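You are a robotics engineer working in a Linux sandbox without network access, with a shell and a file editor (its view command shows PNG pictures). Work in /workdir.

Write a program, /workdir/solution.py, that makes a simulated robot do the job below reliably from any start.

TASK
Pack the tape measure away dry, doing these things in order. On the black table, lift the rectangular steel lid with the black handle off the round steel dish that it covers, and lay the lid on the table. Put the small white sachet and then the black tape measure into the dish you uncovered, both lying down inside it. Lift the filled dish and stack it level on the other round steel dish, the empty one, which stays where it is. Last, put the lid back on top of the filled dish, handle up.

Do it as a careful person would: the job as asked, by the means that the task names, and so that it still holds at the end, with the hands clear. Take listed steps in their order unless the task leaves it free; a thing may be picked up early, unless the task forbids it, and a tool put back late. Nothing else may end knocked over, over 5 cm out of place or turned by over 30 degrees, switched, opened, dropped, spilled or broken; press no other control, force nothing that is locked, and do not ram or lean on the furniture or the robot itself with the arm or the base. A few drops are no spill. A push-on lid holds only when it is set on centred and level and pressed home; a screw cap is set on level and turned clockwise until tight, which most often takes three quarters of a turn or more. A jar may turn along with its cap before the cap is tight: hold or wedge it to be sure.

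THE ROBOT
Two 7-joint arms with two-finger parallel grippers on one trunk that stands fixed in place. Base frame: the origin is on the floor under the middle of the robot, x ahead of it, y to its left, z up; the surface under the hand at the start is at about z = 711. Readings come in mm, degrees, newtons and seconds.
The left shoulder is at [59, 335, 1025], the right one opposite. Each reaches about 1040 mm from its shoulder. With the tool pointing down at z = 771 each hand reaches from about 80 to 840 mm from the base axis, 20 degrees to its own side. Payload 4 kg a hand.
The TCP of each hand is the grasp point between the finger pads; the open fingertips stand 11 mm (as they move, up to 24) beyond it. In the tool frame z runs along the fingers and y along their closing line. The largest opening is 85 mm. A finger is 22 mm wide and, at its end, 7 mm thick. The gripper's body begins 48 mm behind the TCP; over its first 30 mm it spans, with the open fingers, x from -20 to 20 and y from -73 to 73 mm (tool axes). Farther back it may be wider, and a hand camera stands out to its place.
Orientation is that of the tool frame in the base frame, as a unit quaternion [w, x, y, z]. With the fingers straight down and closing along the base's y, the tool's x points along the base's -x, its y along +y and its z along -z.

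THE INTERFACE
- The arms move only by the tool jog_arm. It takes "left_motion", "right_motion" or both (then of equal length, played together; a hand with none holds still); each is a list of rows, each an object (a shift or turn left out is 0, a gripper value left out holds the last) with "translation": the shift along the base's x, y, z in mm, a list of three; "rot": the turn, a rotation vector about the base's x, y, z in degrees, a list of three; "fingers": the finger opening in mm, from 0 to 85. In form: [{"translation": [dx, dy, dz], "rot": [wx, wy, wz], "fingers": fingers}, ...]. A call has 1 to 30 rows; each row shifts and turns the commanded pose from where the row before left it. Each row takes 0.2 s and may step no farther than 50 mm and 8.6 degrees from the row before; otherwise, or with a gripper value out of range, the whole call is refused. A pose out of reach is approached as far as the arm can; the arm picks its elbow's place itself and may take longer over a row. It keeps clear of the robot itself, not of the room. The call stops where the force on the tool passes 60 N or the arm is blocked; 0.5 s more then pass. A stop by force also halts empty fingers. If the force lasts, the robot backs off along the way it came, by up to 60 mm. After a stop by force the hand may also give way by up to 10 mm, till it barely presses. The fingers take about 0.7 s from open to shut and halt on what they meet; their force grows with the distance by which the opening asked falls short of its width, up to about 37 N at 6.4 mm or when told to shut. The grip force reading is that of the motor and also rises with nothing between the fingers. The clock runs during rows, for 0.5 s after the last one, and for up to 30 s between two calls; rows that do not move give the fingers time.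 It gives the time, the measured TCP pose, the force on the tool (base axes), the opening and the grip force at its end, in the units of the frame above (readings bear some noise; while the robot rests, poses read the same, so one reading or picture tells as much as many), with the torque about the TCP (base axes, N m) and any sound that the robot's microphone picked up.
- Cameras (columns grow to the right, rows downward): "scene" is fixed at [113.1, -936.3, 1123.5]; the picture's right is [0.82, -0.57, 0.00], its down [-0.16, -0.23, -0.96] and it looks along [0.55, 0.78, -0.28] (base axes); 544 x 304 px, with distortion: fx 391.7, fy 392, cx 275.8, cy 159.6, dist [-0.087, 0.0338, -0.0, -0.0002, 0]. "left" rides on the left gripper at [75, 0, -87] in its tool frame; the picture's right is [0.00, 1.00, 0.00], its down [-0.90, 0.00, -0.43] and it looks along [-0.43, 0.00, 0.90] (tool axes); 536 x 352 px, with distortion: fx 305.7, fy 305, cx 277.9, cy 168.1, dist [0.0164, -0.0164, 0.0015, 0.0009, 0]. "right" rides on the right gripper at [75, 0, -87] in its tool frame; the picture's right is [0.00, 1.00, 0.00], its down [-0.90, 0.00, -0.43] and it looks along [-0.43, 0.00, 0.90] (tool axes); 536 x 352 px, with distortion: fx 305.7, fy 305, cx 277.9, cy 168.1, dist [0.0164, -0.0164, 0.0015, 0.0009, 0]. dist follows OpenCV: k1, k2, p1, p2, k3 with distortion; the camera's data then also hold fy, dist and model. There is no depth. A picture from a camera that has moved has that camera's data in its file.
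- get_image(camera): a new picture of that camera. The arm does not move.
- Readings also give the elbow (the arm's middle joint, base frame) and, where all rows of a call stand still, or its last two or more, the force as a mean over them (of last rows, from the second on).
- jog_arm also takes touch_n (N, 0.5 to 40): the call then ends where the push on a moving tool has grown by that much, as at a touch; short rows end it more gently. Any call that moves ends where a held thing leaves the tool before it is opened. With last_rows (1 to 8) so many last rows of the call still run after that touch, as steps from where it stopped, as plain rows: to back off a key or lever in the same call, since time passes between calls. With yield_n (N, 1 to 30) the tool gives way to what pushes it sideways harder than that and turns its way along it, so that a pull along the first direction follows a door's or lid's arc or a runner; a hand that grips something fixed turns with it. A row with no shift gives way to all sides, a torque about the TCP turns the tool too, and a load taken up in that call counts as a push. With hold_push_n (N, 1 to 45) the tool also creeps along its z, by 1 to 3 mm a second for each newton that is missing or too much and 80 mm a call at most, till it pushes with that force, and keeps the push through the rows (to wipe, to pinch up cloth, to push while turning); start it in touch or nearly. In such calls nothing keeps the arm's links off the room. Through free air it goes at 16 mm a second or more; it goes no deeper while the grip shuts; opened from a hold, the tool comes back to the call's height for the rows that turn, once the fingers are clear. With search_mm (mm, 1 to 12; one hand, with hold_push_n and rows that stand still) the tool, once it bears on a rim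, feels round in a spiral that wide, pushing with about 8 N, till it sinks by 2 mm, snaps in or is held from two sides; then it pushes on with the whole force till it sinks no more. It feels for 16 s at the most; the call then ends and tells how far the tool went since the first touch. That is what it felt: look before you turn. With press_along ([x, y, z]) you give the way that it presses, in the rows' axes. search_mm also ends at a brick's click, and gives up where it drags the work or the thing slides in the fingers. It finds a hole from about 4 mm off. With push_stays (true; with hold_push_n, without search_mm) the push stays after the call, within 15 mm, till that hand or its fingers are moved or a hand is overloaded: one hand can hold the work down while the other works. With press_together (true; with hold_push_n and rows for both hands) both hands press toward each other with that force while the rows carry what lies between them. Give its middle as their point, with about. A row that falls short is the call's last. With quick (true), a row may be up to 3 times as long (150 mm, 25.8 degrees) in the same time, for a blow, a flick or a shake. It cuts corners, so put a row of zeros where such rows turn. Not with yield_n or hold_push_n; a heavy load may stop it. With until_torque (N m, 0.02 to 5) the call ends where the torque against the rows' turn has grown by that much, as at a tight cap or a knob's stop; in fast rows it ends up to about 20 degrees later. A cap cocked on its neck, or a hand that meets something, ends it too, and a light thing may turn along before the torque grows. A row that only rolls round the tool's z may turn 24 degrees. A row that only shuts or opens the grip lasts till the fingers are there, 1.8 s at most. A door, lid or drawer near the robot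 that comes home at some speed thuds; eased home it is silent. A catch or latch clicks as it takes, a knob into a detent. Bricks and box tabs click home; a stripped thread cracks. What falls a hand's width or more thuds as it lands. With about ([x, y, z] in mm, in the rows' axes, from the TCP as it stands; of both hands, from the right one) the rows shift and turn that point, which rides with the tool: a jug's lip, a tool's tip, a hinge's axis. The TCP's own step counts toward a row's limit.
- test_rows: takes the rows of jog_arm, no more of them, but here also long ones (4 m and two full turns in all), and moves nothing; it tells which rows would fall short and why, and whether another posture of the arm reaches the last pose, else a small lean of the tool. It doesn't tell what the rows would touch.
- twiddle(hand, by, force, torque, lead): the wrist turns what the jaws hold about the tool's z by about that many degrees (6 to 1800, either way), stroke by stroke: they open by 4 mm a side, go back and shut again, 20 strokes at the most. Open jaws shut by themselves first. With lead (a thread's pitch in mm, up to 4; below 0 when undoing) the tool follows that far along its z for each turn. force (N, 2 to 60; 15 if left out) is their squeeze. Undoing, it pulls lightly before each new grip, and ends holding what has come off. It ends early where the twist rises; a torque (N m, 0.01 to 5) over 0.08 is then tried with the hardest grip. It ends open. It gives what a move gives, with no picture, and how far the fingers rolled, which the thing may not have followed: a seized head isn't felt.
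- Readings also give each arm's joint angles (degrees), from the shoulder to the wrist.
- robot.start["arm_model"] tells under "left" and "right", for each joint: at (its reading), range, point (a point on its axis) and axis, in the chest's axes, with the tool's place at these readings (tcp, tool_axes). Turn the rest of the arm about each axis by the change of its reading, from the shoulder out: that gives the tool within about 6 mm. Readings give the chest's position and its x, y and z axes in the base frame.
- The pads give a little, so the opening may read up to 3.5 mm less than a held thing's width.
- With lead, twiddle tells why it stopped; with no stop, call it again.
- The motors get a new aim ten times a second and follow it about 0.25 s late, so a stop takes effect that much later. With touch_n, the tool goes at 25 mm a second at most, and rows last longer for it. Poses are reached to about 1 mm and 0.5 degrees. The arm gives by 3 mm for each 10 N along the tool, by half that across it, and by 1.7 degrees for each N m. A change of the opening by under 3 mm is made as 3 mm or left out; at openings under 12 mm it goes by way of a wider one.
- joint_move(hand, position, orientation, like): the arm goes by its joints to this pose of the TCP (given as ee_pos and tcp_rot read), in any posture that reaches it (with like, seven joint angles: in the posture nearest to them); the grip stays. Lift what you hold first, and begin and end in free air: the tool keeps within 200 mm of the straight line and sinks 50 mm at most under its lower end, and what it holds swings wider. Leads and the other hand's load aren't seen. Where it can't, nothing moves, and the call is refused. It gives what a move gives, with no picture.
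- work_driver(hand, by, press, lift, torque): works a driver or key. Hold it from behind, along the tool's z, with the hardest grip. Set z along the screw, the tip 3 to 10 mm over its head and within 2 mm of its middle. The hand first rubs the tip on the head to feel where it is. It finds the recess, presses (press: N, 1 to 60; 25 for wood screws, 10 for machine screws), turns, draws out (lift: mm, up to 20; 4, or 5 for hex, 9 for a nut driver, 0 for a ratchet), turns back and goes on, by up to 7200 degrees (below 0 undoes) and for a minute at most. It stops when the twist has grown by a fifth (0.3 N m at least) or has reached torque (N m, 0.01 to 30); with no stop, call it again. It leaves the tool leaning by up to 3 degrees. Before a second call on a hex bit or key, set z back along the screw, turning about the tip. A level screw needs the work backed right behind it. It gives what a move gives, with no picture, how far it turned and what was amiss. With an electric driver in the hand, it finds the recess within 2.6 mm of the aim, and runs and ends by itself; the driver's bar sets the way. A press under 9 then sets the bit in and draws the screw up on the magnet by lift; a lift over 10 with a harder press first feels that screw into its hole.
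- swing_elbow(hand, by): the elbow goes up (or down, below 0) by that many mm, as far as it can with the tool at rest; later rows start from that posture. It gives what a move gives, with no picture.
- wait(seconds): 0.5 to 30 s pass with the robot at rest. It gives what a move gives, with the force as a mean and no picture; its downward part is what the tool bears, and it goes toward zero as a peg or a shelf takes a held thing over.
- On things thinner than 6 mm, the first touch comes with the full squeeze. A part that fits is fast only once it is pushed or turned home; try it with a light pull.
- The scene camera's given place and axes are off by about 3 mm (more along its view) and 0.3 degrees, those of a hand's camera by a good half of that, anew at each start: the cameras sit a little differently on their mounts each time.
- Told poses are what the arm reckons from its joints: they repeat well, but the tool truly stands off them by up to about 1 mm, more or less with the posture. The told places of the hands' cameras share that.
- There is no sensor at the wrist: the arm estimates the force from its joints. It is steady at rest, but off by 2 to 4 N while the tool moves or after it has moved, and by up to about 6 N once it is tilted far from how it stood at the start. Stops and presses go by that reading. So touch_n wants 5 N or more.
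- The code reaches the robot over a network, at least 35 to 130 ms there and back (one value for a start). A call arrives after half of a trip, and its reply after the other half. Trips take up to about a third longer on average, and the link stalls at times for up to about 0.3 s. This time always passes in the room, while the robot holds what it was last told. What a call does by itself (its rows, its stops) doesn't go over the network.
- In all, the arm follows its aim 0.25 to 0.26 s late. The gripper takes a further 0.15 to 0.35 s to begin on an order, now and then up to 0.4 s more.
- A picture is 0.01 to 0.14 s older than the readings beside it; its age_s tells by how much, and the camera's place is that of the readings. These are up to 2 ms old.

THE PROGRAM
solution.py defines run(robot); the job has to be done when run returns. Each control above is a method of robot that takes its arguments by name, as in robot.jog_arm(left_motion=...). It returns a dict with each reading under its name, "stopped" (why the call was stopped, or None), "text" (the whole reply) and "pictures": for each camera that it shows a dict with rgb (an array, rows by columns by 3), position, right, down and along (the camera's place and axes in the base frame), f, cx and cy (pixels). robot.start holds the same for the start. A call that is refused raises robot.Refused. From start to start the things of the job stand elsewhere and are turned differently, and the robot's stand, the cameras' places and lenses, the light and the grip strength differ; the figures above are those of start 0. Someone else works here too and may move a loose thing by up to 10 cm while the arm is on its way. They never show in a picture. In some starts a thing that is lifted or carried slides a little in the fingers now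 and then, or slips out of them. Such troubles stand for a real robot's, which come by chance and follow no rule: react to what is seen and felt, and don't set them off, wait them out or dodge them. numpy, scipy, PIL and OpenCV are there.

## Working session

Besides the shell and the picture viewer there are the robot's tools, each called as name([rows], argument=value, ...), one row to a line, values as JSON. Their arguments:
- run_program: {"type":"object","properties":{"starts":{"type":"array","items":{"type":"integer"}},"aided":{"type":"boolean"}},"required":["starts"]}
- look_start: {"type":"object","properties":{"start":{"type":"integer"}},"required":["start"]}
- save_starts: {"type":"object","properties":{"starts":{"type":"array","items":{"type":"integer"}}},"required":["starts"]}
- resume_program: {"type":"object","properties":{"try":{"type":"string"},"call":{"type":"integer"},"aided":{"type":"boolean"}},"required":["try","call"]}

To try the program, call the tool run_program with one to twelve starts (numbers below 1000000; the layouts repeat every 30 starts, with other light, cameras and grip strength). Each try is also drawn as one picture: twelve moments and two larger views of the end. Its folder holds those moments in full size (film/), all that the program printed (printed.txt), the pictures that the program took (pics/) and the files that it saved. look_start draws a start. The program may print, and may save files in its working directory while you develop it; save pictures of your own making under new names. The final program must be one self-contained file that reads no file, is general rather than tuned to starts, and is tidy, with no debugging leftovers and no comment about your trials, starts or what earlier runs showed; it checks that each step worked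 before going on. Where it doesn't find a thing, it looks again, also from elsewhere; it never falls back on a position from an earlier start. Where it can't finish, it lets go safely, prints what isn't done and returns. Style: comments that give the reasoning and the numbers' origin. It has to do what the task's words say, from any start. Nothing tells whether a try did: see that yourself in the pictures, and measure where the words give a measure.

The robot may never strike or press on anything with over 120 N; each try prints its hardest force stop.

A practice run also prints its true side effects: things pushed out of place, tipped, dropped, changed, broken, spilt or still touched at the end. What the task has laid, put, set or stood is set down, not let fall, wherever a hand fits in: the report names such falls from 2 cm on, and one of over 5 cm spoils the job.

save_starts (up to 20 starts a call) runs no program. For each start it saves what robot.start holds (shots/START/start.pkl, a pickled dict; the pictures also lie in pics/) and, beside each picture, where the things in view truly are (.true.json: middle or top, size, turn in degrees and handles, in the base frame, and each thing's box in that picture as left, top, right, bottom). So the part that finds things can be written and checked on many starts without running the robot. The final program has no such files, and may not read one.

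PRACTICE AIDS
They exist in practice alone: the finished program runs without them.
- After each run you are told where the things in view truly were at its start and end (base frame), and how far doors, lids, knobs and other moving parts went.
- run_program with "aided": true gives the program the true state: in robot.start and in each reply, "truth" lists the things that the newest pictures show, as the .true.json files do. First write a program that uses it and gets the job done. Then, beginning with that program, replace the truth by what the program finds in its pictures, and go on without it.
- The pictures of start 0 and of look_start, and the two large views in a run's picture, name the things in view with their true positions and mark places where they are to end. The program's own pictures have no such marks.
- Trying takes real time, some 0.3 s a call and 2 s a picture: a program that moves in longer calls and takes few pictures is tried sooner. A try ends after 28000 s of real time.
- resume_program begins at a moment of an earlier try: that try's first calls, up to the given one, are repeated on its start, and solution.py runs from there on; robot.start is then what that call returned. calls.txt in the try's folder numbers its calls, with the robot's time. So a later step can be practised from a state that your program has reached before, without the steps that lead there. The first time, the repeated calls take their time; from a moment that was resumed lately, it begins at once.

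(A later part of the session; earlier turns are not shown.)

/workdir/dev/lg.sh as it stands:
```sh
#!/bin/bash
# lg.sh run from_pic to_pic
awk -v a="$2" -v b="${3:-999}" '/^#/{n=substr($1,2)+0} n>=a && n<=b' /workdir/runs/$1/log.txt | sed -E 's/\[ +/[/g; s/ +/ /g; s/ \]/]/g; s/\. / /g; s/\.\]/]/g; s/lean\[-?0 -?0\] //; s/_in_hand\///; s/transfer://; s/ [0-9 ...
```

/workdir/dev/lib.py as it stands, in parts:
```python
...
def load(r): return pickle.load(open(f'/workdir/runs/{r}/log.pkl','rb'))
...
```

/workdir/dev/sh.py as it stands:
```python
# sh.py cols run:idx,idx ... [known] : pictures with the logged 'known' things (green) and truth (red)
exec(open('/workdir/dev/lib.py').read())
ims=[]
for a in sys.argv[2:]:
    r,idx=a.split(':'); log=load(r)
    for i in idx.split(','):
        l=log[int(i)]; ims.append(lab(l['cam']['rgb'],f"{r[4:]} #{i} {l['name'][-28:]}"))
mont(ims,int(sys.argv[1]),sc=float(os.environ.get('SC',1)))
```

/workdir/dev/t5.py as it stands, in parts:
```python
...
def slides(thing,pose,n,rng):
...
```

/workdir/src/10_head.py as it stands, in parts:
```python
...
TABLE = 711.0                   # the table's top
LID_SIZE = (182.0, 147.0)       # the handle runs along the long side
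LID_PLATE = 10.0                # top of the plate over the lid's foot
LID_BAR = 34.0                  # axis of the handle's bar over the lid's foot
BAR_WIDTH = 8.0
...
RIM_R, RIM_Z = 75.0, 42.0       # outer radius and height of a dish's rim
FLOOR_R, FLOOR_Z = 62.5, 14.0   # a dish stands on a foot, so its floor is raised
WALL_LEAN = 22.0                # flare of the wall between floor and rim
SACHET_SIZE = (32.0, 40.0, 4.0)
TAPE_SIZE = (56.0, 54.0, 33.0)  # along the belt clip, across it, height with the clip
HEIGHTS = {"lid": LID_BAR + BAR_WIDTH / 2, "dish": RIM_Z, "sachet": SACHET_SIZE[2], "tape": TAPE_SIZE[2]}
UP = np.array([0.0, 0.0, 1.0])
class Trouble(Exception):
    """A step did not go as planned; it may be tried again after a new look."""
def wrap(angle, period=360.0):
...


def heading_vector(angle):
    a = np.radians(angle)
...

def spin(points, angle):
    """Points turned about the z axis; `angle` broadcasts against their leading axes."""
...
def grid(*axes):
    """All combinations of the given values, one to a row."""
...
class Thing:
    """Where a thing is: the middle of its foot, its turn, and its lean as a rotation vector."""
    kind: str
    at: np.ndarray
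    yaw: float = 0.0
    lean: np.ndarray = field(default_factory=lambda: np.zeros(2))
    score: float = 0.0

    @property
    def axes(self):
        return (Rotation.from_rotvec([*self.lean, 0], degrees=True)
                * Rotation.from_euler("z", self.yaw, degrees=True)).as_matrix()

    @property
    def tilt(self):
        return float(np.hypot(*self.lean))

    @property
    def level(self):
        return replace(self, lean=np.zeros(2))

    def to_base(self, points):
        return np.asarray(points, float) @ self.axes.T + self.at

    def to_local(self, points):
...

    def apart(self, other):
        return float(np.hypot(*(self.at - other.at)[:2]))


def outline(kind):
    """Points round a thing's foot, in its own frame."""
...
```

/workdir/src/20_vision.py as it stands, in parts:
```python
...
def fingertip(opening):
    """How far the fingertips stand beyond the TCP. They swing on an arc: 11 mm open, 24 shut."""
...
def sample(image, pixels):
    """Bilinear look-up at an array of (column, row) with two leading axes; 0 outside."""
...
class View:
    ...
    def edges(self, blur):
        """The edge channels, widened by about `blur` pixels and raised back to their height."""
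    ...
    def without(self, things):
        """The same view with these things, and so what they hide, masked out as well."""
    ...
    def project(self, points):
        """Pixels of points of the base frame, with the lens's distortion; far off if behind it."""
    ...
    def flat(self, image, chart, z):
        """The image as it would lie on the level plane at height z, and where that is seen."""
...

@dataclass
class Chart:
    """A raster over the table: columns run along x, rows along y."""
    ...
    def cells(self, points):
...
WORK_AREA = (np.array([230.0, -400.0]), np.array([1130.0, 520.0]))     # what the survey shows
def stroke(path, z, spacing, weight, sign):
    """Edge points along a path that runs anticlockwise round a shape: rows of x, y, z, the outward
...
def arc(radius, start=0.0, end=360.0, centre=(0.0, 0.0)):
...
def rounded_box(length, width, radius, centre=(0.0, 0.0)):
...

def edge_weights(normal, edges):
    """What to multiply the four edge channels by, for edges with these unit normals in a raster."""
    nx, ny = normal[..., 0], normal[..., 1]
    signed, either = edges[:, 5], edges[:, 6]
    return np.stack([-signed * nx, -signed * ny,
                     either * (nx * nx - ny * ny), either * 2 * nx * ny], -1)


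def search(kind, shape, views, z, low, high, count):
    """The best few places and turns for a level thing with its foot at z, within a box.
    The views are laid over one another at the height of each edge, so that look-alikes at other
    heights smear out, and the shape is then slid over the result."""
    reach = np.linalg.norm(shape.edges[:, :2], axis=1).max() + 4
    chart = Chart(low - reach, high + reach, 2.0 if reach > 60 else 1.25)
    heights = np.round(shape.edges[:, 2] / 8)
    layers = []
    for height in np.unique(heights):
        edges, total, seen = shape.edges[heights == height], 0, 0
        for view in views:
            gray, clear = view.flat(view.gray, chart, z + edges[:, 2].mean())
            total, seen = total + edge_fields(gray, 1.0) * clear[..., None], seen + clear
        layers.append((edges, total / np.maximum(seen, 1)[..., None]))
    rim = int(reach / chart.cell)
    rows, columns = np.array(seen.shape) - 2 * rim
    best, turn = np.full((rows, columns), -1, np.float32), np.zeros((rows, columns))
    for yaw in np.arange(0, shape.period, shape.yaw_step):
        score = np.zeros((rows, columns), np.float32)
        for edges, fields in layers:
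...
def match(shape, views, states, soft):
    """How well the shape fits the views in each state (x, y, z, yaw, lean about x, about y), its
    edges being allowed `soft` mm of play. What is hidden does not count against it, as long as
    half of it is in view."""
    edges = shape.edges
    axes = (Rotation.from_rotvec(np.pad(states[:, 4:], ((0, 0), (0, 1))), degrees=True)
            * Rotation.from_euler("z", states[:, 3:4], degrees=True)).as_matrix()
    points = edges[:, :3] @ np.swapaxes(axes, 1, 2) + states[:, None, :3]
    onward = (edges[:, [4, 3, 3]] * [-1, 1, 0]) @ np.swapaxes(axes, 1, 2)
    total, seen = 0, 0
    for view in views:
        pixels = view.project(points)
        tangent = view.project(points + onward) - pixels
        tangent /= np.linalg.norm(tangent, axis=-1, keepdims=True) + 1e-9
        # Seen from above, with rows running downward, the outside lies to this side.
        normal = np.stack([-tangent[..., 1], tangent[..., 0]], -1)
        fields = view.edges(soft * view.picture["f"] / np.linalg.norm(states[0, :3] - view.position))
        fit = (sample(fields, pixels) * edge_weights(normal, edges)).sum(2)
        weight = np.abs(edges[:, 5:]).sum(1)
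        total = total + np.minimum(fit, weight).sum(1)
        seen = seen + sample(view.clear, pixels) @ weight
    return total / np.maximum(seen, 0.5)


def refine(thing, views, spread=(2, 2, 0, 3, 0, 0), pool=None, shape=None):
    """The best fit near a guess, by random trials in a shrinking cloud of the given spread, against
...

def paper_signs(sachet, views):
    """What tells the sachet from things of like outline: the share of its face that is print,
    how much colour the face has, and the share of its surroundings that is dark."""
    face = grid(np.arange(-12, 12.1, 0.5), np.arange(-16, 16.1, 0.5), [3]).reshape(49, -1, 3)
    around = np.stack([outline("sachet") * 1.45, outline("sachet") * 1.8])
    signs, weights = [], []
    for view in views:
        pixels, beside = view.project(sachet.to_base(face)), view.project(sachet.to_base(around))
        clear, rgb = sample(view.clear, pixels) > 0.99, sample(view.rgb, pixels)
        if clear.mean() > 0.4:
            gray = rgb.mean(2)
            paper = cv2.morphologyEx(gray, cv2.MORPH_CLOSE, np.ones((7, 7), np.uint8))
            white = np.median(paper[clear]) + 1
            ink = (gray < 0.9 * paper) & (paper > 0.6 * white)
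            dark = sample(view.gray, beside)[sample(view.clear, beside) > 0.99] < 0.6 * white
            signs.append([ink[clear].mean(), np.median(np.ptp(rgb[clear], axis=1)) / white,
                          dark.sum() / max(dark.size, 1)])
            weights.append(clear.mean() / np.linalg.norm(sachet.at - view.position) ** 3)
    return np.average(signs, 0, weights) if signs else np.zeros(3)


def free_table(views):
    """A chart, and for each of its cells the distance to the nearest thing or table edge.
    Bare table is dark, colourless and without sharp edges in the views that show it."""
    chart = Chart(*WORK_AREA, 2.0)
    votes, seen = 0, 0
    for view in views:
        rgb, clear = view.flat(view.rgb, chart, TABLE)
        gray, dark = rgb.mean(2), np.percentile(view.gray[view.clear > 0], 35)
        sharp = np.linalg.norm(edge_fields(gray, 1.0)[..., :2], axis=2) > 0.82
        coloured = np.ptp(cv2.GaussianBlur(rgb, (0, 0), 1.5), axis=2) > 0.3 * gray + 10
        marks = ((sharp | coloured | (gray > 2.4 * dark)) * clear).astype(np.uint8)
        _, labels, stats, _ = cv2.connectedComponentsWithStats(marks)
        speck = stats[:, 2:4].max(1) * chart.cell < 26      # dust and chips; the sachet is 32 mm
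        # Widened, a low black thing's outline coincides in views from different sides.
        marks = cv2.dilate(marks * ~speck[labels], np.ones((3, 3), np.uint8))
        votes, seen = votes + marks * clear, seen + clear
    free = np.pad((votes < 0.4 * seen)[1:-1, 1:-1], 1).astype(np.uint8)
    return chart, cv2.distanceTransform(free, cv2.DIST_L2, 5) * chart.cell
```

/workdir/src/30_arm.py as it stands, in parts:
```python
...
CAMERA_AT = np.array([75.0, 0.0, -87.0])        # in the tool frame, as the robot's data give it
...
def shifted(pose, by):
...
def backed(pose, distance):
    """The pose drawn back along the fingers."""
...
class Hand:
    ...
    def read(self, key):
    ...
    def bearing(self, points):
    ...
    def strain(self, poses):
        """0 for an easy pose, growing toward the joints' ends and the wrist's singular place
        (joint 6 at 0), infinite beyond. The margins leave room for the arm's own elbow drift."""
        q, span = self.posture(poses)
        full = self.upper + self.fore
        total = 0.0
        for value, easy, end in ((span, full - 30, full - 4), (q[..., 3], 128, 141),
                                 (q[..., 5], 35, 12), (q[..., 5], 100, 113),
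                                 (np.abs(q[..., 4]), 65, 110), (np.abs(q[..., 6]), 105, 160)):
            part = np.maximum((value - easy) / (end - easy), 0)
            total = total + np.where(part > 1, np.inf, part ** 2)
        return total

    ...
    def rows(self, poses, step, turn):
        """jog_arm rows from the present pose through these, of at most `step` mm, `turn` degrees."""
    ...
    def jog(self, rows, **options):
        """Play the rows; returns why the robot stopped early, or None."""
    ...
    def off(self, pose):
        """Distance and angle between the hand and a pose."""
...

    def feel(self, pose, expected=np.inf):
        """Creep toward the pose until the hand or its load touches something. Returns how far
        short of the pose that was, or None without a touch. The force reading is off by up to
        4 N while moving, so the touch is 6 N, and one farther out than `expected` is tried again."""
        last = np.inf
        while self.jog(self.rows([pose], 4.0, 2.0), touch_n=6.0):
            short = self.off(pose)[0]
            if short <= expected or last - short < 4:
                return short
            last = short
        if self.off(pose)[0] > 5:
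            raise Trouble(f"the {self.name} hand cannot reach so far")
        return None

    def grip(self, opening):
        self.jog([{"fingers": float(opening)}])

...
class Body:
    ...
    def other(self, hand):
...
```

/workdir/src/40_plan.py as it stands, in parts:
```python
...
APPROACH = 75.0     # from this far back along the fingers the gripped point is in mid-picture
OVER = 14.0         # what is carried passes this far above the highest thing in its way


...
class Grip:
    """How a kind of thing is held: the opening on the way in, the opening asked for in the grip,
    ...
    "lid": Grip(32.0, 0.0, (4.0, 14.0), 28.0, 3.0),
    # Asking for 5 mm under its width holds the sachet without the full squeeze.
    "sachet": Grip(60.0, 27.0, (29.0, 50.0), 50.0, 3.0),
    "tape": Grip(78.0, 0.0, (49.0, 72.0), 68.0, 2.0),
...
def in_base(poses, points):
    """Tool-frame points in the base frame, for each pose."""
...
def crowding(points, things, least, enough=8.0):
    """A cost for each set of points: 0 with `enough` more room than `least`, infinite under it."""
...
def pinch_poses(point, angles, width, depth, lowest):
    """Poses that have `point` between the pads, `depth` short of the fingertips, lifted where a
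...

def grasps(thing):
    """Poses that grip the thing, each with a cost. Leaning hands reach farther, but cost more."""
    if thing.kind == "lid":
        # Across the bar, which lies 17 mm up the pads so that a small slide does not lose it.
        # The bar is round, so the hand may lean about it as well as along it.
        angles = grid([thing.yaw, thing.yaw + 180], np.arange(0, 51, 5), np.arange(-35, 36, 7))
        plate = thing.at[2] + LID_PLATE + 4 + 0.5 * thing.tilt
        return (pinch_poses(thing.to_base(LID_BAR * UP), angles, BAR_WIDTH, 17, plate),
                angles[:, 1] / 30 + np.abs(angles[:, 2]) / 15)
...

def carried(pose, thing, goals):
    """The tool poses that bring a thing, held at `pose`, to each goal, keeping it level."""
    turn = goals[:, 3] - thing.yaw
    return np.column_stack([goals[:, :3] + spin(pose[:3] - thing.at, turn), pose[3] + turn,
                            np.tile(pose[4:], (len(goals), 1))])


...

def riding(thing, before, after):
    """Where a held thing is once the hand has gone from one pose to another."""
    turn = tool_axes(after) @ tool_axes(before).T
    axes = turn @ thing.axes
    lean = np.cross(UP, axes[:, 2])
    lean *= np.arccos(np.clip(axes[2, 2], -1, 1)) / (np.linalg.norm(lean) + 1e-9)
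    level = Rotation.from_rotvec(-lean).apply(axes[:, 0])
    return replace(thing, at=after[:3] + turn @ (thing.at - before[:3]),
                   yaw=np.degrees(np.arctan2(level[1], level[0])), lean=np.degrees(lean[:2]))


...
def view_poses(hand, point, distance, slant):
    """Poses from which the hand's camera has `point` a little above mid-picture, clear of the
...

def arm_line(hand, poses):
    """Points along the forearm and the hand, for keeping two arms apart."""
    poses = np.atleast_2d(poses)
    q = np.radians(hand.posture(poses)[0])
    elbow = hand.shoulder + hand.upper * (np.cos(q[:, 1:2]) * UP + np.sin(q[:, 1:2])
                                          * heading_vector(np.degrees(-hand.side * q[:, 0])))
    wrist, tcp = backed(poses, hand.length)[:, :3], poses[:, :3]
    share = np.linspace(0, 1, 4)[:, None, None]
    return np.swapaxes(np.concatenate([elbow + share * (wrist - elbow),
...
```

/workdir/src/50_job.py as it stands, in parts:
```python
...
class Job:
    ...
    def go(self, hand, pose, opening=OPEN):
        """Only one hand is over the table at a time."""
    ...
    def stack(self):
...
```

```bash
cd /workdir && dev/lg.sh 010_start37 5 11; dev/lg.sh 010_start51 5 10; python3 dev/sh.py 3 010_start37:6,7,8,9,30,31; python3 - <<'P'
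import json,glob
for s in range(0,30,3):
    d=json.load(open(f'/workdir/shots/{s}/pics/000_scene.true.json'))
    print(s,[(t['name'][:9],t['size']) for t in d['things'] if t['name'] in('parts bath lid','steel parts dish','desiccant sachet','tape measure')])
P
```

```text
#5 t42 uncover/take_stock/survey r [790.8 -110.5 1029.7 -0.1 32.6 0] w85.0
 loc lid [0, 1, 2, 3, 4, 5] ok [814.2 36 753] y90 s0.89 err[0.2 0 0] dyaw-0 ttilt0
 loc spare [0, 1, 2, 3, 4, 5] ok [473.1 -102.1 711] y0 s0.80 err[1.1 0.9 0] dyaw0 ttilt0
 loc sachet [0, 1, 2, 3, 4, 5] ok [381.6 142.2 711] y167 s0.92 err[1.6 0.2 0] dyaw2 ttilt0
 loc tape [0, 1, 2, 3, 4, 5] ok [876.3 177.7 711] y21 s0.63 err[0.3 2.7 -0.5] dyaw-1 ttilt0
 plan lid l c2.6 pick[811.6 36 796.7 -90.1 0 21] place[580.7 61.8 754.7 -30 0 21] goal[582 64 711 150 0.8]
#6 t62 uncover/lid/reach_for l [783.2 35.7 866.1 -90.1 -0 20.7] w32.5
 loc lid [6] ok [813.1 29.6 753] y90 s0.89 err[-0.9 -6.4 0] dyaw0 ttilt0 moved7
 feel -> None at [809.7 29.8 797.8 -90.1 -0.2 21.2] F[-1.4 2.3 -0.4] w32.5
#7 t67 uncover/lid/pick l [809.7 29.8 797.8 -90.1 -0.2 21.2] w32.5
#8 t70 uncover/lid/deliver/carry/in_hand l [810 29.9 811 -89.8 0 21] w8.8
 held lid [813 29.7 766.9] y90 s0.89 err[-2 -6.3 -1.1] dyaw-1 ttilt0 F[0.4 3.8 -1.4] g26.0
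#9 t73 uncover/lid/deliver/carry/in_hand l [580.2 61.5 812.4 -29.8 0.1 21.1] w8.8
 held lid [582 64.1 768.3] y150 lean[0.1 -0.1] s0.89 err[4 -4.9 0.3] dyaw-0 ttilt0 F[-0.4 2.3 -1.9] g26.0
 feel -> 9.9 at [580.6 61.9 755 -29.8 0.1 21.1] F[-0.4 1.1 0] w8.8
#10 t84 uncover/look_at l [585.3 62.6 909.7 -30.1 4.8 0.1] w85.0
 loc lid [10] ok [579.1 68.1 710.9] y151 lean[0.1 -0.1] s0.98 err[1.1 -0.9 -0.1] dyaw1 ttilt0 moved5
#11 t87 uncover/seek:dish/look_at l [756.3 70 918.7 -29.9 25.3 -0.3] w85.0
 loc dish [11] ok [815.5 35.7 711] y0 s0.77 err[1.5 -0.3 0] dyaw0 ttilt0 moved1
 plan sachet r c2.3 pick[379.7 142.6 736.6 -13 21 0] place[778.5 35.7 750.6 0 21 0] goal[780.5 35.7 725 180 0]
#5 t44 uncover/take_stock/survey r [790.3 -110.3 1029.9 0.1 33 0.1] w85.2
 loc lid [0, 1, 2, 3, 4, 5] ok [586.6 64.4 753] y90 s0.83 err[0.6 1.4 0] dyaw-0 ttilt0
 loc spare [0, 1, 2, 3, 4, 5] ok [953.6 226.4 711] y0 s0.65 err[0.6 -1.6 0] dyaw0 ttilt0
 loc sachet [0, 1, 2, 3, 4, 5] ok [851.7 -39.4 711] y17 s0.81 err[1.7 1.6 0] dyaw-2 ttilt0
 loc tape [0, 1, 2, 3, 4, 5] ok [528.9 -154.9 711] y139 s0.77 err[-1.1 -0.9 -0.5] dyaw-0 ttilt0
 plan lid l c3.4 pick[586.6 65.1 794.2 -90.2 5 0] place[757.8 192.6 752.2 -75 5 0] goal[758 192 711 105 3.1]
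#6 t64 uncover/lid/reach_for l [585.9 71.8 868.2 -90.6 4.7 0] w31.9
 loc lid [6] ok [584.7 57.8 753] y90 s0.64 err[-1.3 -5.2 0] dyaw-0 ttilt0 moved7
 feel -> None at [584.8 58.8 793.5 -89.9 4.9 0.2] F[1.1 0.3 2.9] w31.9
#7 t69 uncover/lid/pick l [584.8 58.8 793.5 -89.9 4.9 0.2] w31.9
#8 t71 uncover/lid/deliver/carry/in_hand l [584.9 58.7 806.6 -89.9 4.9 0.2] w8.8
 held lid [584.7 57.7 765.8] y90 lean[-0 0.2] s0.64 err[-1.3 -5.3 -0.2] dyaw-0 ttilt0 F[1.7 -0.4 -0.9] g42.8
#9 t74 uncover/lid/deliver/carry/in_hand l [757.4 193 808.1 -75 5 0.4] w8.8
 held lid [757.7 191.9 767.3] y105 lean[-0.1 -0.1] s0.64 err[0.7 -6.1 5.3] dyaw-0 ttilt3 F[-0.2 -0.9 -1.3] g43.6
 feel -> 15.5 at [757.8 192.3 757.3 -75 4.8 0.3] F[0.2 0.8 0.2] w8.8
#10 t85 uncover/look_at l [750.1 221 913.4 -74.9 14.8 0] w84.8
 loc lid [10] ok [755.4 196.9 711] y105 s0.88 err[-1.6 -1.1 0] dyaw-0 ttilt0 moved6
0 [('parts bat', [182.0, 147.0, 38.0]), ('desiccant', [32.0, 40.0, 4.0]), ('steel par', [150.0, 146.0, 42.0]), ('tape meas', [56.0, 54.0, 33.0]), ('steel par', [150.0, 146.0, 42.0])]
3 [('parts bat', [182.0, 147.0, 38.0]), ('desiccant', [32.0, 40.0, 4.0]), ('steel par', [150.0, 146.0, 42.0]), ('tape meas', [56.0, 54.0, 33.0]), ('steel par', [150.0, 146.0, 42.0])]
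6 [('parts bat', [182.0, 147.0, 38.0]), ('desiccant', [32.0, 40.0, 4.0]), ('steel par', [150.0, 146.0, 42.0]), ('tape meas', [56.0, 54.0, 33.0]), ('steel par', [150.0, 146.0, 42.0])]
9 [('parts bat', [182.0, 147.0, 38.0]), ('desiccant', [32.0, 40.0, 4.0]), ('steel par', [150.0, 146.0, 42.0]), ('tape meas', [56.0, 54.0, 33.0]), ('steel par', [150.0, 146.0, 42.0])]
12 [('parts bat', [182.0, 147.0, 38.0]), ('desiccant', [32.0, 40.0, 4.0]), ('steel par', [150.0, 146.0, 42.0]), ('tape meas', [56.0, 54.0, 33.0]), ('steel par', [150.0, 146.0, 42.0])]
15 [('parts bat', [182.0, 147.0, 38.0]), ('desiccant', [32.0, 40.0, 4.0]), ('steel par', [150.0, 146.0, 42.0]), ('tape meas', [56.0, 54.0, 33.0]), ('steel par', [150.0, 146.0, 42.0])]
18 [('parts bat', [182.0, 147.0, 38.0]), ('desiccant', [32.0, 40.0, 4.0]), ('steel par', [150.0, 146.0, 42.0]), ('tape meas', [56.0, 54.0, 33.0]), ('steel par', [150.0, 146.0, 42.0])]
21 [('parts bat', [182.0, 147.0, 38.0]), ('desiccant', [32.0, 40.0, 4.0]), ('steel par', [150.0, 146.0, 42.0]), ('tape meas', [56.0, 54.0, 33.0]), ('steel par', [150.0, 146.0, 42.0])]
24 [('parts bat', [182.0, 147.0, 38.0]), ('desiccant', [32.0, 40.0, 4.0]), ('steel par', [150.0, 146.0, 42.0]), ('tape meas', [56.0, 54.0, 33.0]), ('steel par', [150.0, 146.0, 42.0])]
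27 [('parts bat', [182.0, 147.0, 38.0]), ('desiccant', [32.0, 40.0, 4.0]), ('steel par', [150.0, 146.0, 42.0]), ('tape meas', [56.0, 54.0, 33.0]), ('steel par', [150.0, 146.0, 42.0])]
```

View /workdir/dev/v.png

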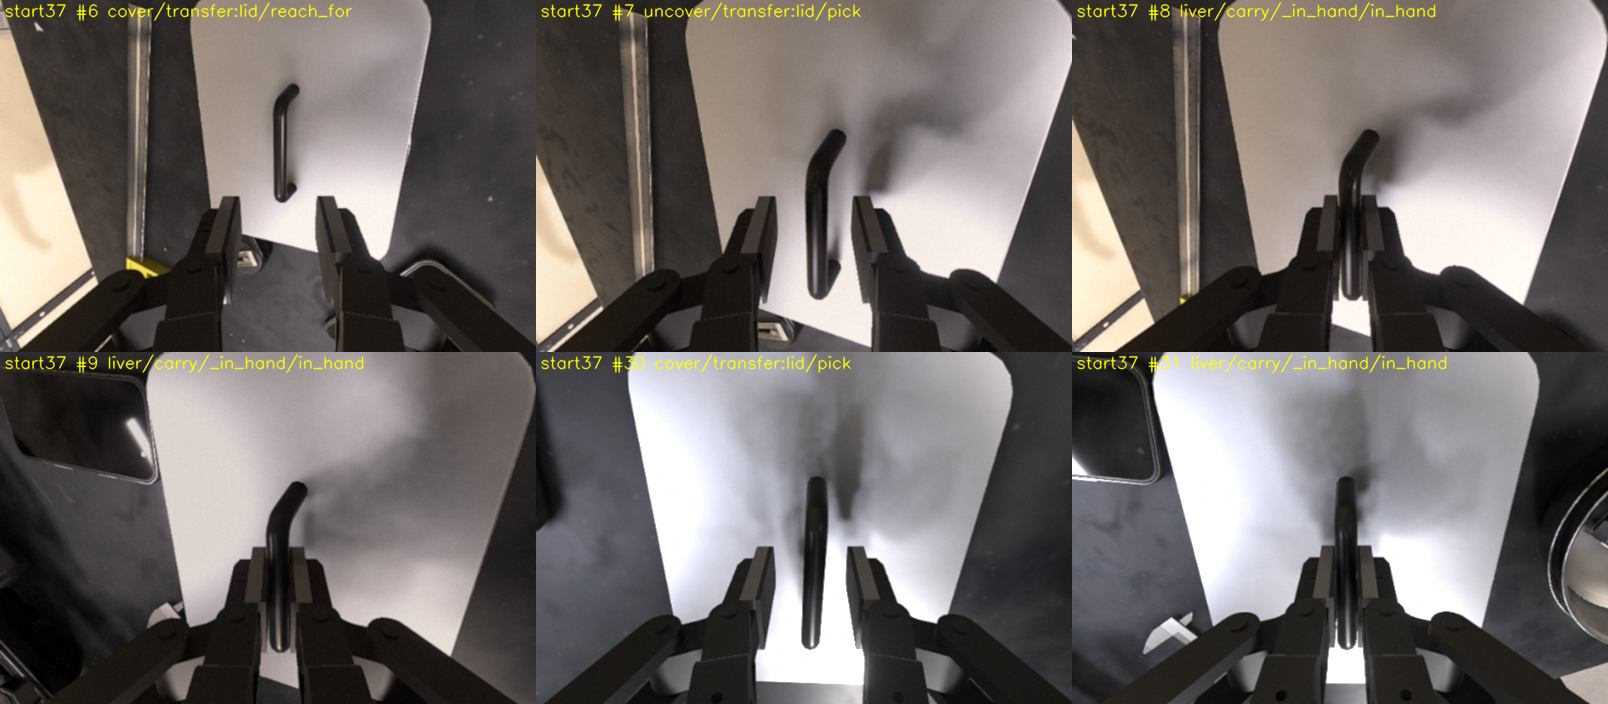

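```bash
cd /workdir && cp -r src dev/src_v1 && python3 - <<'P'
import re
def sub(f,a,b):
    s=open(f).read(); assert s.count(a)==1,(f,a,s.count(a)); open(f,'w').write(s.replace(a,b))
V='src/20_vision.py'
s=open(V).read()
i,j=s.index('@dataclass\nclass Shape'),s.index('def edge_weights')
s=s[:i]+'''def dark_line(half_length, y, half_width, z, spacing, weight):
    """Both edges of a dark line that runs along x."""
    return np.vstack([stroke([[-side * half_length, y - side * half_width],
                              [side * half_length, y - side * half_width]], z, spacing, weight / 2, -1)
                      for side in (1, -1)])


def sachet_edges(printed, sign):
    """The outline, and with the weight `printed` the four lines of text."""
    return np.vstack([stroke(rounded_box(31, 38.5, 1), 2, 2, 1 - printed, sign)]
                     + [dark_line(11, y, 1.7, 3, 2.5, printed / 4) for y in (-11.4, -3.5, 3.5, 11.4)])


@dataclass
class Shape:
    """A thing's edges; the turn after which they repeat and the step in which to try turns; how
    far the true edges may stray; the share of them that has to be in view; and the score that a
    true find reaches, 1 being a clear edge all round."""
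    edges: np.ndarray
    period: float
    yaw_step: float
    play: float
    in_view: float
    enough: float


SHAPES = {
    # The bright plate and the dark bar over it.
    "lid": Shape(np.vstack([stroke(rounded_box(*LID_SIZE, 19), LID_PLATE, 5, 0.8, 1),
                            dark_line(33, 0, BAR_WIDTH / 2, LID_BAR, 5, 0.2)]), 180, 3, 0.4, 0.5, 0.5),
    # The rim and the crease round the floor; both mirror the room, so their contrast varies.
    "dish": Shape(np.vstack([stroke(arc(RIM_R - 0.5), RIM_Z, 5, 0.4, 0),
                             stroke(arc(RIM_R), RIM_Z, 5, 0.3, 1),
                             stroke(arc(FLOOR_R - 0.5), FLOOR_Z, 5, 0.3, 0)]), 1, 1, 0.4, 0.35, 0.45),
    "sachet": Shape(sachet_edges(0.25, 1), 180, 7.5, 0.8, 0.6, 0.5),
    # On steel the sachet may look darker than its ground, or brighter, or just the same.
    "sachet on steel": Shape(sachet_edges(0.5, 0), 180, 7.5, 0.7, 0.6, 0.44),
    # The bright belt clip, its dark slot, and the faint outline of the black case.
    "tape": Shape(np.vstack([stroke(rounded_box(43, 17.5, 1, (0, -2)), 32, 2, 0.5, 1),
                             dark_line(10.5, -2, 2.8, 30, 2, 0.15),
                             stroke(np.vstack([[[27, -22]], arc(27, 0, 180, (0, -2)), [[-27, -24]]]),
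                                    23, 3, 0.25, 0),
                             stroke([[-23, -27], [23, -27]], 26, 3, 0.1, 0)]), 360, 7.5, 0.4, 0.6, 0.58),
}


'''+s[j:]
open(V,'w').write(s)
sub(V,'''edges being allowed `soft` mm of play. What is hidden does not count against it, as long as
    half of it is in view."""''','''edges being allowed `soft` mm of play. What is hidden does not count against it, as long as
    enough of it is in view."""''')
sub(V,'np.maximum(seen, 0.5)','np.maximum(seen, shape.in_view)')
sub(V,'''def paper_signs(''','''def slides(thing, tcp, axes, count=2500):
    """States into which a held thing may have slid: out along the fingers by up to the length of
    the pads' hold, and turned about the fingertips, mostly by its weight's pull."""
    rng, tips = np.random.default_rng(0), tcp + 20 * axes[:, 2]
    spread = {"dish": [18, 8, 3], "lid": [12, 12, 2], "tape": [3, 15, 3]}[thing.kind]
    turns = Rotation.from_rotvec(spread * rng.standard_normal((count, 3)) @ axes.T, degrees=True)
    shifts = rng.uniform([-5, 0, -2], [5, 0, 20], (count, 3)) @ axes.T
    yaw, lean = yaw_and_lean(turns.as_matrix() @ thing.axes)
    return np.column_stack([tips + turns.apply(thing.at - tips + shifts),
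                            thing.yaw + wrap(yaw - thing.yaw), lean])


def best_view(thing, views):
    """The view that shows most of the thing, from nearest by."""
    points = thing.to_base(SHAPES[thing.kind].edges[None, :, :3])
    return max(views, key=lambda view: sample(view.clear, view.project(points)).mean() ** 2
               / np.linalg.norm(thing.at - view.position))


def paper_signs(''')
s=open(V).read()
i,j=s.index('def paper_signs'),s.index('def free_table')
s=s[:i]+'''def paper_likeness(sachet, view):
    """0 to 1. Unlike labels, displays and glints, the sachet is colourless and dark all round."""
    face = sample(view.rgb, view.project(sachet.to_base(outline("sachet")[None] * 0.6)))[0]
    white = np.median(face) + 1
    pixels = view.project(sachet.to_base(np.stack([outline("sachet") * f for f in (1.45, 1.8)])))
    dark = sample(view.gray, pixels)[sample(view.clear, pixels) > 0.99] < 0.6 * white
    return (dark.sum() / max(dark.size, 1)) ** 2 * (np.median(np.ptp(face, axis=1)) < 0.3 * white)


'''+s[j:]
open(V,'w').write(s)
sub(V,'''def free_table(views):
    """A chart, and for each of its cells the distance to the nearest thing or table edge.
    Bare table is dark, colourless and without sharp edges in the views that show it."""''','''def free_table(views, things):
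    """A chart, and for each of its cells the distance to the nearest clutter or table edge; the
    given things move in the course of the job and are left out. Bare table is dark, colourless
    and without sharp edges in the views that show it."""''')
sub(V,'''    for view in views:
        rgb, clear = view.flat(view.rgb, chart, TABLE)''','''    for view in (view.without(things) for view in views):
        rgb, clear = view.flat(view.rgb, chart, TABLE)''')
sub(V,'''    free = np.pad((votes < 0.4 * seen)[1:-1, 1:-1], 1).astype(np.uint8)
''','''    free = (votes < 0.4 * seen).astype(np.uint8)
    for thing in things:
        corners = chart.cells(thing.to_base(outline(thing.kind) + 9 * np.sign(outline(thing.kind))))
        cv2.fillConvexPoly(free, cv2.convexHull(corners.astype(np.int32)), 1)
    free = np.pad(free[1:-1, 1:-1], 1)
''')
H='src/10_head.py'
sub(H,'''@dataclass
class Thing:''','''def yaw_and_lean(axes):
    """One or many rotation matrices as a turn about the vertical followed by a lean."""
    lean = np.cross(UP, axes[..., 2])
    size = np.linalg.norm(lean, axis=-1, keepdims=True)
    lean *= np.arctan2(size, axes[..., 2:, 2]) / (size + 1e-9)
    ahead = Rotation.from_rotvec(-lean).apply(axes[..., 0])
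    return np.degrees(np.arctan2(ahead[..., 1], ahead[..., 0])), np.degrees(lean[..., :2])


@dataclass
class Thing:''')
sub(H,'''    def apart(self, other):''','''    def following(self, origin, new_origin, turn):
        """The thing after a rigid move that takes one point to another and turns about it."""
        yaw, lean = yaw_and_lean(turn @ self.axes)
        return replace(self, at=new_origin + turn @ (self.at - origin),
                       yaw=self.yaw + wrap(yaw - self.yaw), lean=lean)

    def apart(self, other):''')

A='src/30_arm.py'
s=open(A).read()
i,j=s.index('    def feel('),s.index('    def grip(')
s=s[:i]+'''    def feel(self, pose, force=6.0):
        """Creep toward the pose until the hand or its load touches something. Returns how far
        short of the pose that was, or None without a touch. The force reading is off by up to
        4 N while moving, so a touch is at least 6 N, and it counts once it repeats."""
        last = np.inf
        while self.jog(self.rows([pose], 4.0, 2.0), touch_n=force):
            short = self.off(pose)[0]
            if last - short < 4:
                return short
            last = short
        if self.off(pose)[0] > 5:
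            raise Trouble(f"the {self.name} hand cannot reach so far")
        return None

'''+s[j:]
open(A,'w').write(s)
sub(A,'(span, full - 30, full - 4)','(span, full - 30, full - 2.5)')

L='src/40_plan.py'
s=open(L).read()
s=s[:s.index('def arm_line')].rstrip('\n')+'\n'
i,j=s.index('def riding('),s.index('@dataclass\nclass Plan')
s=s[:i]+s[j:]
i,j=s.index('def grasps('),s.index('def carried(')
s=s[:i]+'''def rolled_first(angles):
    """Tool angles for rows of heading, pitch and roll in which the hand is rolled first and then
    pitched about its closing line, so that the pads stay parallel to the heading."""
    turns = Rotation.from_euler("ZXY", angles[:, [0, 2, 1]] * [1, 1, -1], degrees=True)
    return turns.as_euler("ZYX", degrees=True) * [1, -1, 1]


def grasps(thing):
    """Poses that grip a level thing, each with a cost. Leaning hands reach farther, but cost more."""
    if thing.kind == "lid":
        # Across the bar, which lies 17 mm up the pads so that a small slide does not lose it.
        # The bar is round, so the hand may lean about it as well as along it.
        angles = grid([thing.yaw, thing.yaw + 180], np.arange(0, 51, 5), np.arange(-35, 36, 7))
        poses = pinch_poses(thing.at + LID_BAR * UP, rolled_first(angles), BAR_WIDTH, 17,
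                            thing.at[2] + LID_PLATE + 4)
        return poses, angles[:, 1] / 30 + np.abs(angles[:, 2]) / 15
    if thing.kind == "sachet":
        # By two opposite edges, fingertips on the table. A pitched finger meets the 4 mm edge
        # with its lower corner only, so that corner goes beside the sachet's middle, or at the
        # end of the arm's reach nearer to its end.
        options = grid(thing.yaw + np.arange(0, 360, 7.5), [0, *np.arange(15, 67, 3)], [0], [0, 6, 11])
        angles, nearer = options[:, :3], options[:, 3]
        askew = np.abs(wrap(angles[:, 0] - thing.yaw, 90))
        lengthwise = np.abs(wrap(angles[:, 0] - thing.yaw, 180)) < 45
        pitch = np.radians(angles[:, 1])
        poses = pinch_poses(thing.at, angles, SACHET_SIZE[0], 0, thing.at[2])
        ahead = np.where(pitch > 0, 11 * np.cos(pitch) - 1.5 / np.tan(pitch + 1e-6), 0) - nearer
        return (shifted(poses, ahead[:, None] * heading_vector(angles[:, 0])),
                angles[:, 1] / 30 + (askew / 18) ** 2 + 0.3 * lengthwise + (nearer / 5) ** 2)
    if thing.kind == "tape":
        # Along the belt clip the pads meet two plain faces. Across it one pad would bear on the
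        # lock slide, and on one diagonal on the hook; those are for a tape out of easier reach.
        angles = grid(thing.yaw + np.arange(0, 360, 7.5), np.arange(0, 61, 5), [0, -7, 7, -14, 14])
        closing = wrap(angles[:, 0] - 90 - thing.yaw, 180)
        awkward = np.interp(closing, [-90, -75, -60, -22, -15, -7, 0, 7, 15, 30, 60, 75, 90],
                            [7, 8, 14, 14, 2, 0.5, 0, 0.5, 2, 8, 9, 8, 7])
        poses = pinch_poses(thing.at + 15 * UP, rolled_first(angles), TAPE_SIZE[0], 11, thing.at[2] + 4)
        return poses, angles[:, 1] / 30 + (angles[:, 2] / 9) ** 2 + awkward
    # The dish by its wall, the pads parallel to it. The filled dish weighs about 5 N, 70 mm from
    # the pads; a weak grip of 20 N bears that moment only over most of the wall's 30 mm.
    where, flip, pitch = grid(np.arange(0, 360, 10), [-1, 1], [0, 10, 20, 30]).T
    angles = rolled_first(np.stack([where + 90 * flip, pitch, flip * WALL_LEAN], -1))
    rim = thing.at + (RIM_R - 2) * heading_vector(where) + RIM_Z * UP
    depth = (WALL_HOLD - 11 * np.sin(np.radians(pitch))) / np.cos(np.radians(pitch))
    return backed(np.hstack([rim, angles]), (fingertip(5.0) - depth)[:, None]), pitch / 10


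def goals_at(point):
    """Goals are rows of x, y, z, yaw, cost: here one place, turned any way."""
    return grid(*np.reshape(point, (3, 1)), np.arange(0, 360, 10), [0])


def goals_on_table(kind, table, things, place_cost):
    """Places that lie wholly on bare table and leave the hands room at the other things."""
    chart, room = table
    half = np.abs(outline(kind)).max(0)[:2]
    # Points at most 18 mm apart: with 10 mm of room at each, nothing lies between them.
    foot = grid(*(np.linspace(-h, h, int(h / 9) + 2) for h in half), [0])
    if kind == "dish":
        foot = foot[np.linalg.norm(foot, axis=1) < RIM_R]
    spots = chart.points(TABLE)[::8, ::8][room[::8, ::8] > half.min() / 2]
    cost = np.repeat(place_cost(spots), 12)
    spots, yaw = np.repeat(spots, 12, 0), np.tile(np.arange(0, 180, 15), len(spots))
    margin = sample(room, chart.cells(spin(foot, yaw[:, None]) + spots[:, None])).min(1)
    ok = (margin > 10) & np.isfinite(cost)
    spots, yaw, cost, margin = spots[ok], yaw[ok], cost[ok], margin[ok]
    foot = spin(foot, yaw[:, None]) + spots[:, None]
    cost += (2 * np.clip(1 - (margin - 10) / 25, 0, 1) ** 2
             + 5 * crowding(foot, [thing.grounded for thing in things], 8, 55))
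    goals = np.column_stack([spots, yaw, cost])[np.argsort(cost)[:200]]
    return np.vstack([goals, goals + [0, 0, 0, 180, 0]])


def stretch(hand, points):
    """How hard it is for the hand to work 40 mm over each point."""
    return np.min([hand.strain(np.column_stack([points + 40 * UP, hand.bearing(points),
                                                np.tile([pitch, 0], (len(points), 1))])) + pitch / 30
                   for pitch in (0, 15, 30, 45)], 0)


def onward_cost(hands, spots, target):
    """For each spot, how hard it is to take a thing from there to the target with one hand."""
    return (np.linalg.norm(spots - target.at, axis=1) / 400
            + np.min([stretch(hand, spots) + np.minimum(stretch(hand, target.at[None]), 20)
                      for hand in hands], 0))


def goals_inside(kind, dish, others):
    """Places on the dish's floor. The tape is higher than the wall, so it must not lie on the
    sachet: the sachet goes toward the wall, and the tape beside it, off the middle, where it
    leaves the lid leaning least."""
    wanted, radii = (35.0, [28, 35]) if kind == "sachet" else (23.0, [5, 11, 17, 23])
    radius, where, yaw = grid(radii, np.arange(0, 360, 30), np.arange(0, 360, 15)).T
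    at = dish.at + radius[:, None] * heading_vector(where) + FLOOR_Z * UP
    foot = spin(outline(kind), yaw[:, None]) + at[:, None] + 2 * UP
    cost = (((radius - wanted) / 10) ** 2 + crowding(foot, [dish], 1.5, 4.0)
            + 2 * crowding(foot, others, 2.0))
    return np.column_stack([at, yaw, cost])[np.isfinite(cost)]


'''+s[j:]
s=s.replace('''OVER = 14.0         # what is carried passes this far above the highest thing in its way
''','''OVER = 18.0         # what is carried passes this far above the highest thing in its way
WALL_HOLD = 26.0    # how far the pads reach down the dish's wall
''')
s=s.replace('''    # Asking for 5 mm under its width holds the sachet without the full squeeze.
    "sachet": Grip(60.0, 27.0, (29.0, 50.0), 50.0, 3.0),''','''    # Asking for 4 mm under its width holds the sachet without the full squeeze.
    "sachet": Grip(60.0, 28.0, (29.5, 52.0), 50.0, 3.0),''')
open(L,'w').write(s)
sub(H,'''    def to_base(self, points):''','''    @property
    def grounded(self):
        """As if it stood on the table right below."""
        return replace(self.level, at=np.array([*self.at[:2], TABLE]))

    def to_base(self, points):''')
P
cat > src/50_sight.py <<'P'
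# ---------------------------------------------------------------------------------------------
# Keeping track of the things
# ---------------------------------------------------------------------------------------------

KINDS = {"lid": "lid", "dish": "dish", "spare": "dish", "sachet": "sachet", "tape": "tape"}
CONTENTS = ("tape", "sachet")
MOVED = 120.0       # someone may move a thing by 100 mm; it is looked for this far round
LID_RISE = 4.0      # the tape's clip stands 5 mm over the rim and props the lid's middle up by this


class Scene:
    """Where the things are, as far as the hand cameras have shown. The dish is the one that the
    lid covers at the start, the spare is the other one."""

    def __init__(self, body):
        self.body = body
        self.known = {}         # name: where it was last seen
        self.table = None       # the chart of the bare table
        self.mistaken = []      # finds that a closer look did not bear out

    # --- what the known places mean ----------------------------------------------------------

    def others(self, *names):
        return [thing for name, thing in self.known.items() if name not in names]

    def inside(self, name):
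        """Whether it lies flat on the dish's floor."""
        if name not in self.known or "dish" not in self.known:
            return False
        thing, dish = self.known[name], self.known["dish"]
        x, y, z = dish.to_local(thing.at)
        return (np.hypot(x, y) < FLOOR_R - 10 and abs(z - FLOOR_Z) < 8
                and np.hypot(*(thing.lean - dish.lean)) < 12)

    def riders(self, name):
        """The things that go along with it."""
        return [n for n in CONTENTS if name == "dish" and self.inside(n)]

    def under(self, name, cover):
        """Whether one thing is hidden by the other."""
        low, high = self.known.get(name), self.known.get(cover)
        return bool(low and high and high.at[2] > low.at[2] + 7 and high.apart(low) < 60)

    def lid_aside(self):
        lid = self.known["lid"]
        return lid.at[2] < TABLE + 8 and lid.tilt < 6

    def nested(self):
        dish, spare = self.known["dish"], self.known["spare"]
        return self.under("spare", "dish") and dish.apart(spare) < 15 and dish.tilt < 12

    def covered(self):
        lid, dish = self.known["lid"], self.known["dish"]
        return lid.apart(dish) < 8 and abs(lid.at[2] - dish.at[2] - RIM_Z - LID_RISE) < 8 and lid.tilt < 9

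    def update(self, name, thing):
        """Note a thing's new place; what lies in it goes along."""
        last = self.known.get(name)
        for rider in self.riders(name):
            self.known[rider] = self.known[rider].following(last.at, thing.at, thing.axes @ last.axes.T)
        self.known[name] = thing
        if name == "lid" and thing.at[2] > TABLE + 30 and not self.known.get("dish", thing.grounded).score:
            pass

    # --- finding things in pictures ----------------------------------------------------------

    def rests(self, name, low, high):
        """Where the thing may rest within a box: height, corners, and the thing that bears it."""
        yield TABLE, low, high, None
        if name == "lid":
            yield TABLE + RIM_Z, low, high, None
        if name == "lid" and "spare" in self.known and self.under("spare", "dish"):
            yield TABLE + FLOOR_Z + RIM_Z + LID_RISE, low, high, None
        bearers = {"dish": ["spare"], "sachet": ["dish", "spare", "lid"], "tape": ["dish", "spare", "lid"]}
        for bearer in bearers.get(name, []):
            thing = self.known.get(bearer)
            rise, reach = (LID_PLATE, 100) if bearer == "lid" else (FLOOR_Z, 55)
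            if thing and np.all((low - reach < thing.at[:2]) & (thing.at[:2] < high + reach)):
                yield thing.at[2] + rise, thing.at[:2] - reach, thing.at[:2] + reach, bearer

    def fits(self, name, views, low, high):
        """The best few level fits on each thing that may bear it, each with the view in which it
        was scored. The cameras' errors differ from view to view, so one view scores best."""
        kind, last = KINDS[name], self.known.get(name)
        for z, low, high, bearer in self.rests(name, low, high):
            shape = SHAPES["sachet on steel" if name == "sachet" and bearer else kind]
            above = [t for t in self.others(name, bearer) if t.at[2] + HEIGHTS[t.kind] > z + 5]
            masked = views if name == "lid" else [view.without(above) for view in views]
            guesses = search(kind, shape, masked, z, low, high, 3 if len(views) == 1 else 6)
            if last and abs(last.at[2] - z) < 7:
                guesses.append(replace(last.level, at=np.array([*last.at[:2], z])))
            for guess in guesses:
                view = best_view(guess, masked)
                fit = refine(guess, [view], (3, 3, 0, 3, 0, 0), shape=shape)
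                if name == "sachet" and not bearer:
                    fit.score *= paper_likeness(fit, view)
                yield fit, shape, view

    def locate(self, name, views, anywhere=False):
        """Find the thing in these views, near where it last was or anywhere; True if found."""
        last = self.known.get(name)
        box = WORK_AREA if anywhere or not last else (last.at[:2] - MOVED, last.at[:2] + MOVED)
        fits = [f for f in self.fits(name, views, *box)
                if all(f[0].apart(wrong) > 25 for wrong in self.mistaken if wrong.kind == f[0].kind)]
        fits.sort(key=lambda f: f[1].enough - f[0].score - 0.05 * bool(last and f[0].apart(last) < 8))
        if not fits:
            return False
        best, shape, view = fits[0]
        if name != "sachet":
            # It may also lean: slightly as a matter of course, and widely after a fall.
            tries = [(best, view, (3, 3, 3, 3, 3, 3), 0.03 if name != "tape" else 0.1)]
            if best.score < shape.enough + 0.12 and len(views) == 1:
                tries += [(fit, view, (8, 8, 10, 8, 12, 12), 0.15) for fit, _, view in fits[:3]]
            level_score = best.score
            for guess, view, spread, gain in tries:
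                fit = refine(guess, [view], spread)
                if fit.score > max(best.score, level_score + gain) and fit.tilt > 1.5:
                    best = fit
        if best.score < shape.enough:
            return False
        if last:
            best.yaw = last.yaw + wrap(best.yaw - last.yaw, shape.period)
        self.update(name, best)
        if last and best.apart(last) > 8:
            for rider in self.riders(name):     # it may have been turned as well
                self.locate(rider, views)
        return True

    # --- taking the pictures -----------------------------------------------------------------

    def look_at(self, point, distance=300.0, slant=8.0, unlike=None):
        """A view of the point by the hand that gets there most easily; with `unlike`, from
        another side than that view."""
        options = []
        for hand in self.body.hands:
            poses, cost = view_poses(hand, point, distance, slant)
            change = poses - hand.pose
            cost += np.linalg.norm(change[:, :3], axis=1) / 300 + np.abs(change[:, 3:]).sum(1) / 120
            if unlike:
                apart = np.linalg.norm(in_base(poses, CAMERA_AT[None])[:, 0] - unlike.position, axis=1)
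                cost += 8 * np.clip(1 - apart / (0.6 * distance), 0, 1)
            options += [(c, hand, pose) for c, pose in zip(cost, poses)]
        if not options:
            raise Trouble("no hand can look there")
        _, hand, pose = min(options, key=lambda option: option[0])
        hand.go(pose)
        return hand.view()

    def survey(self, aside=0.0):
        """Six overlapping views of the whole table from 430 mm up, shifted by `aside`."""
        views = []
        for hand, y in zip(self.body.hands, (210, -110)):
            for x, pitch in ((470, 25), (640, 25), (790, 33)):
                hand.go(np.array([x - aside, y + aside, 1030, 0, pitch, 0]))
                views.append(hand.view())
        return views

    def look_near(self, name):
        """Look for a thing from above its last place, then from the side; the view that showed it."""
        point, view = self.known[name].at, None
        for distance, slant in ((300 if name == "lid" else 260, 8), (340, 28)):
            view = self.look_at(point, distance, slant, view)
            if self.locate(name, [view]):
                return view
        return None

    def seek(self, name):
        """Look for a thing near its last place, then all over the table from two sets of places.
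        What a survey finds has to be borne out from nearer by. Returns the view that showed it."""
        last = self.known.get(name)
        view = last and self.look_near(name)
        for aside in (0, 70):
            views = None if view else self.survey(aside)
            for _ in range(3):
                if not view and self.locate(name, views, anywhere=True):
                    view = self.look_near(name)
                    if not view:
                        self.mistaken.append(self.known[name])
        self.mistaken.clear()
        if not view:
            self.known.pop(name, None)
            if last:
                self.known[name] = last
            raise Unseen(f"the {name} is not to be seen")
        return view
P
```

```text
(no output)
```

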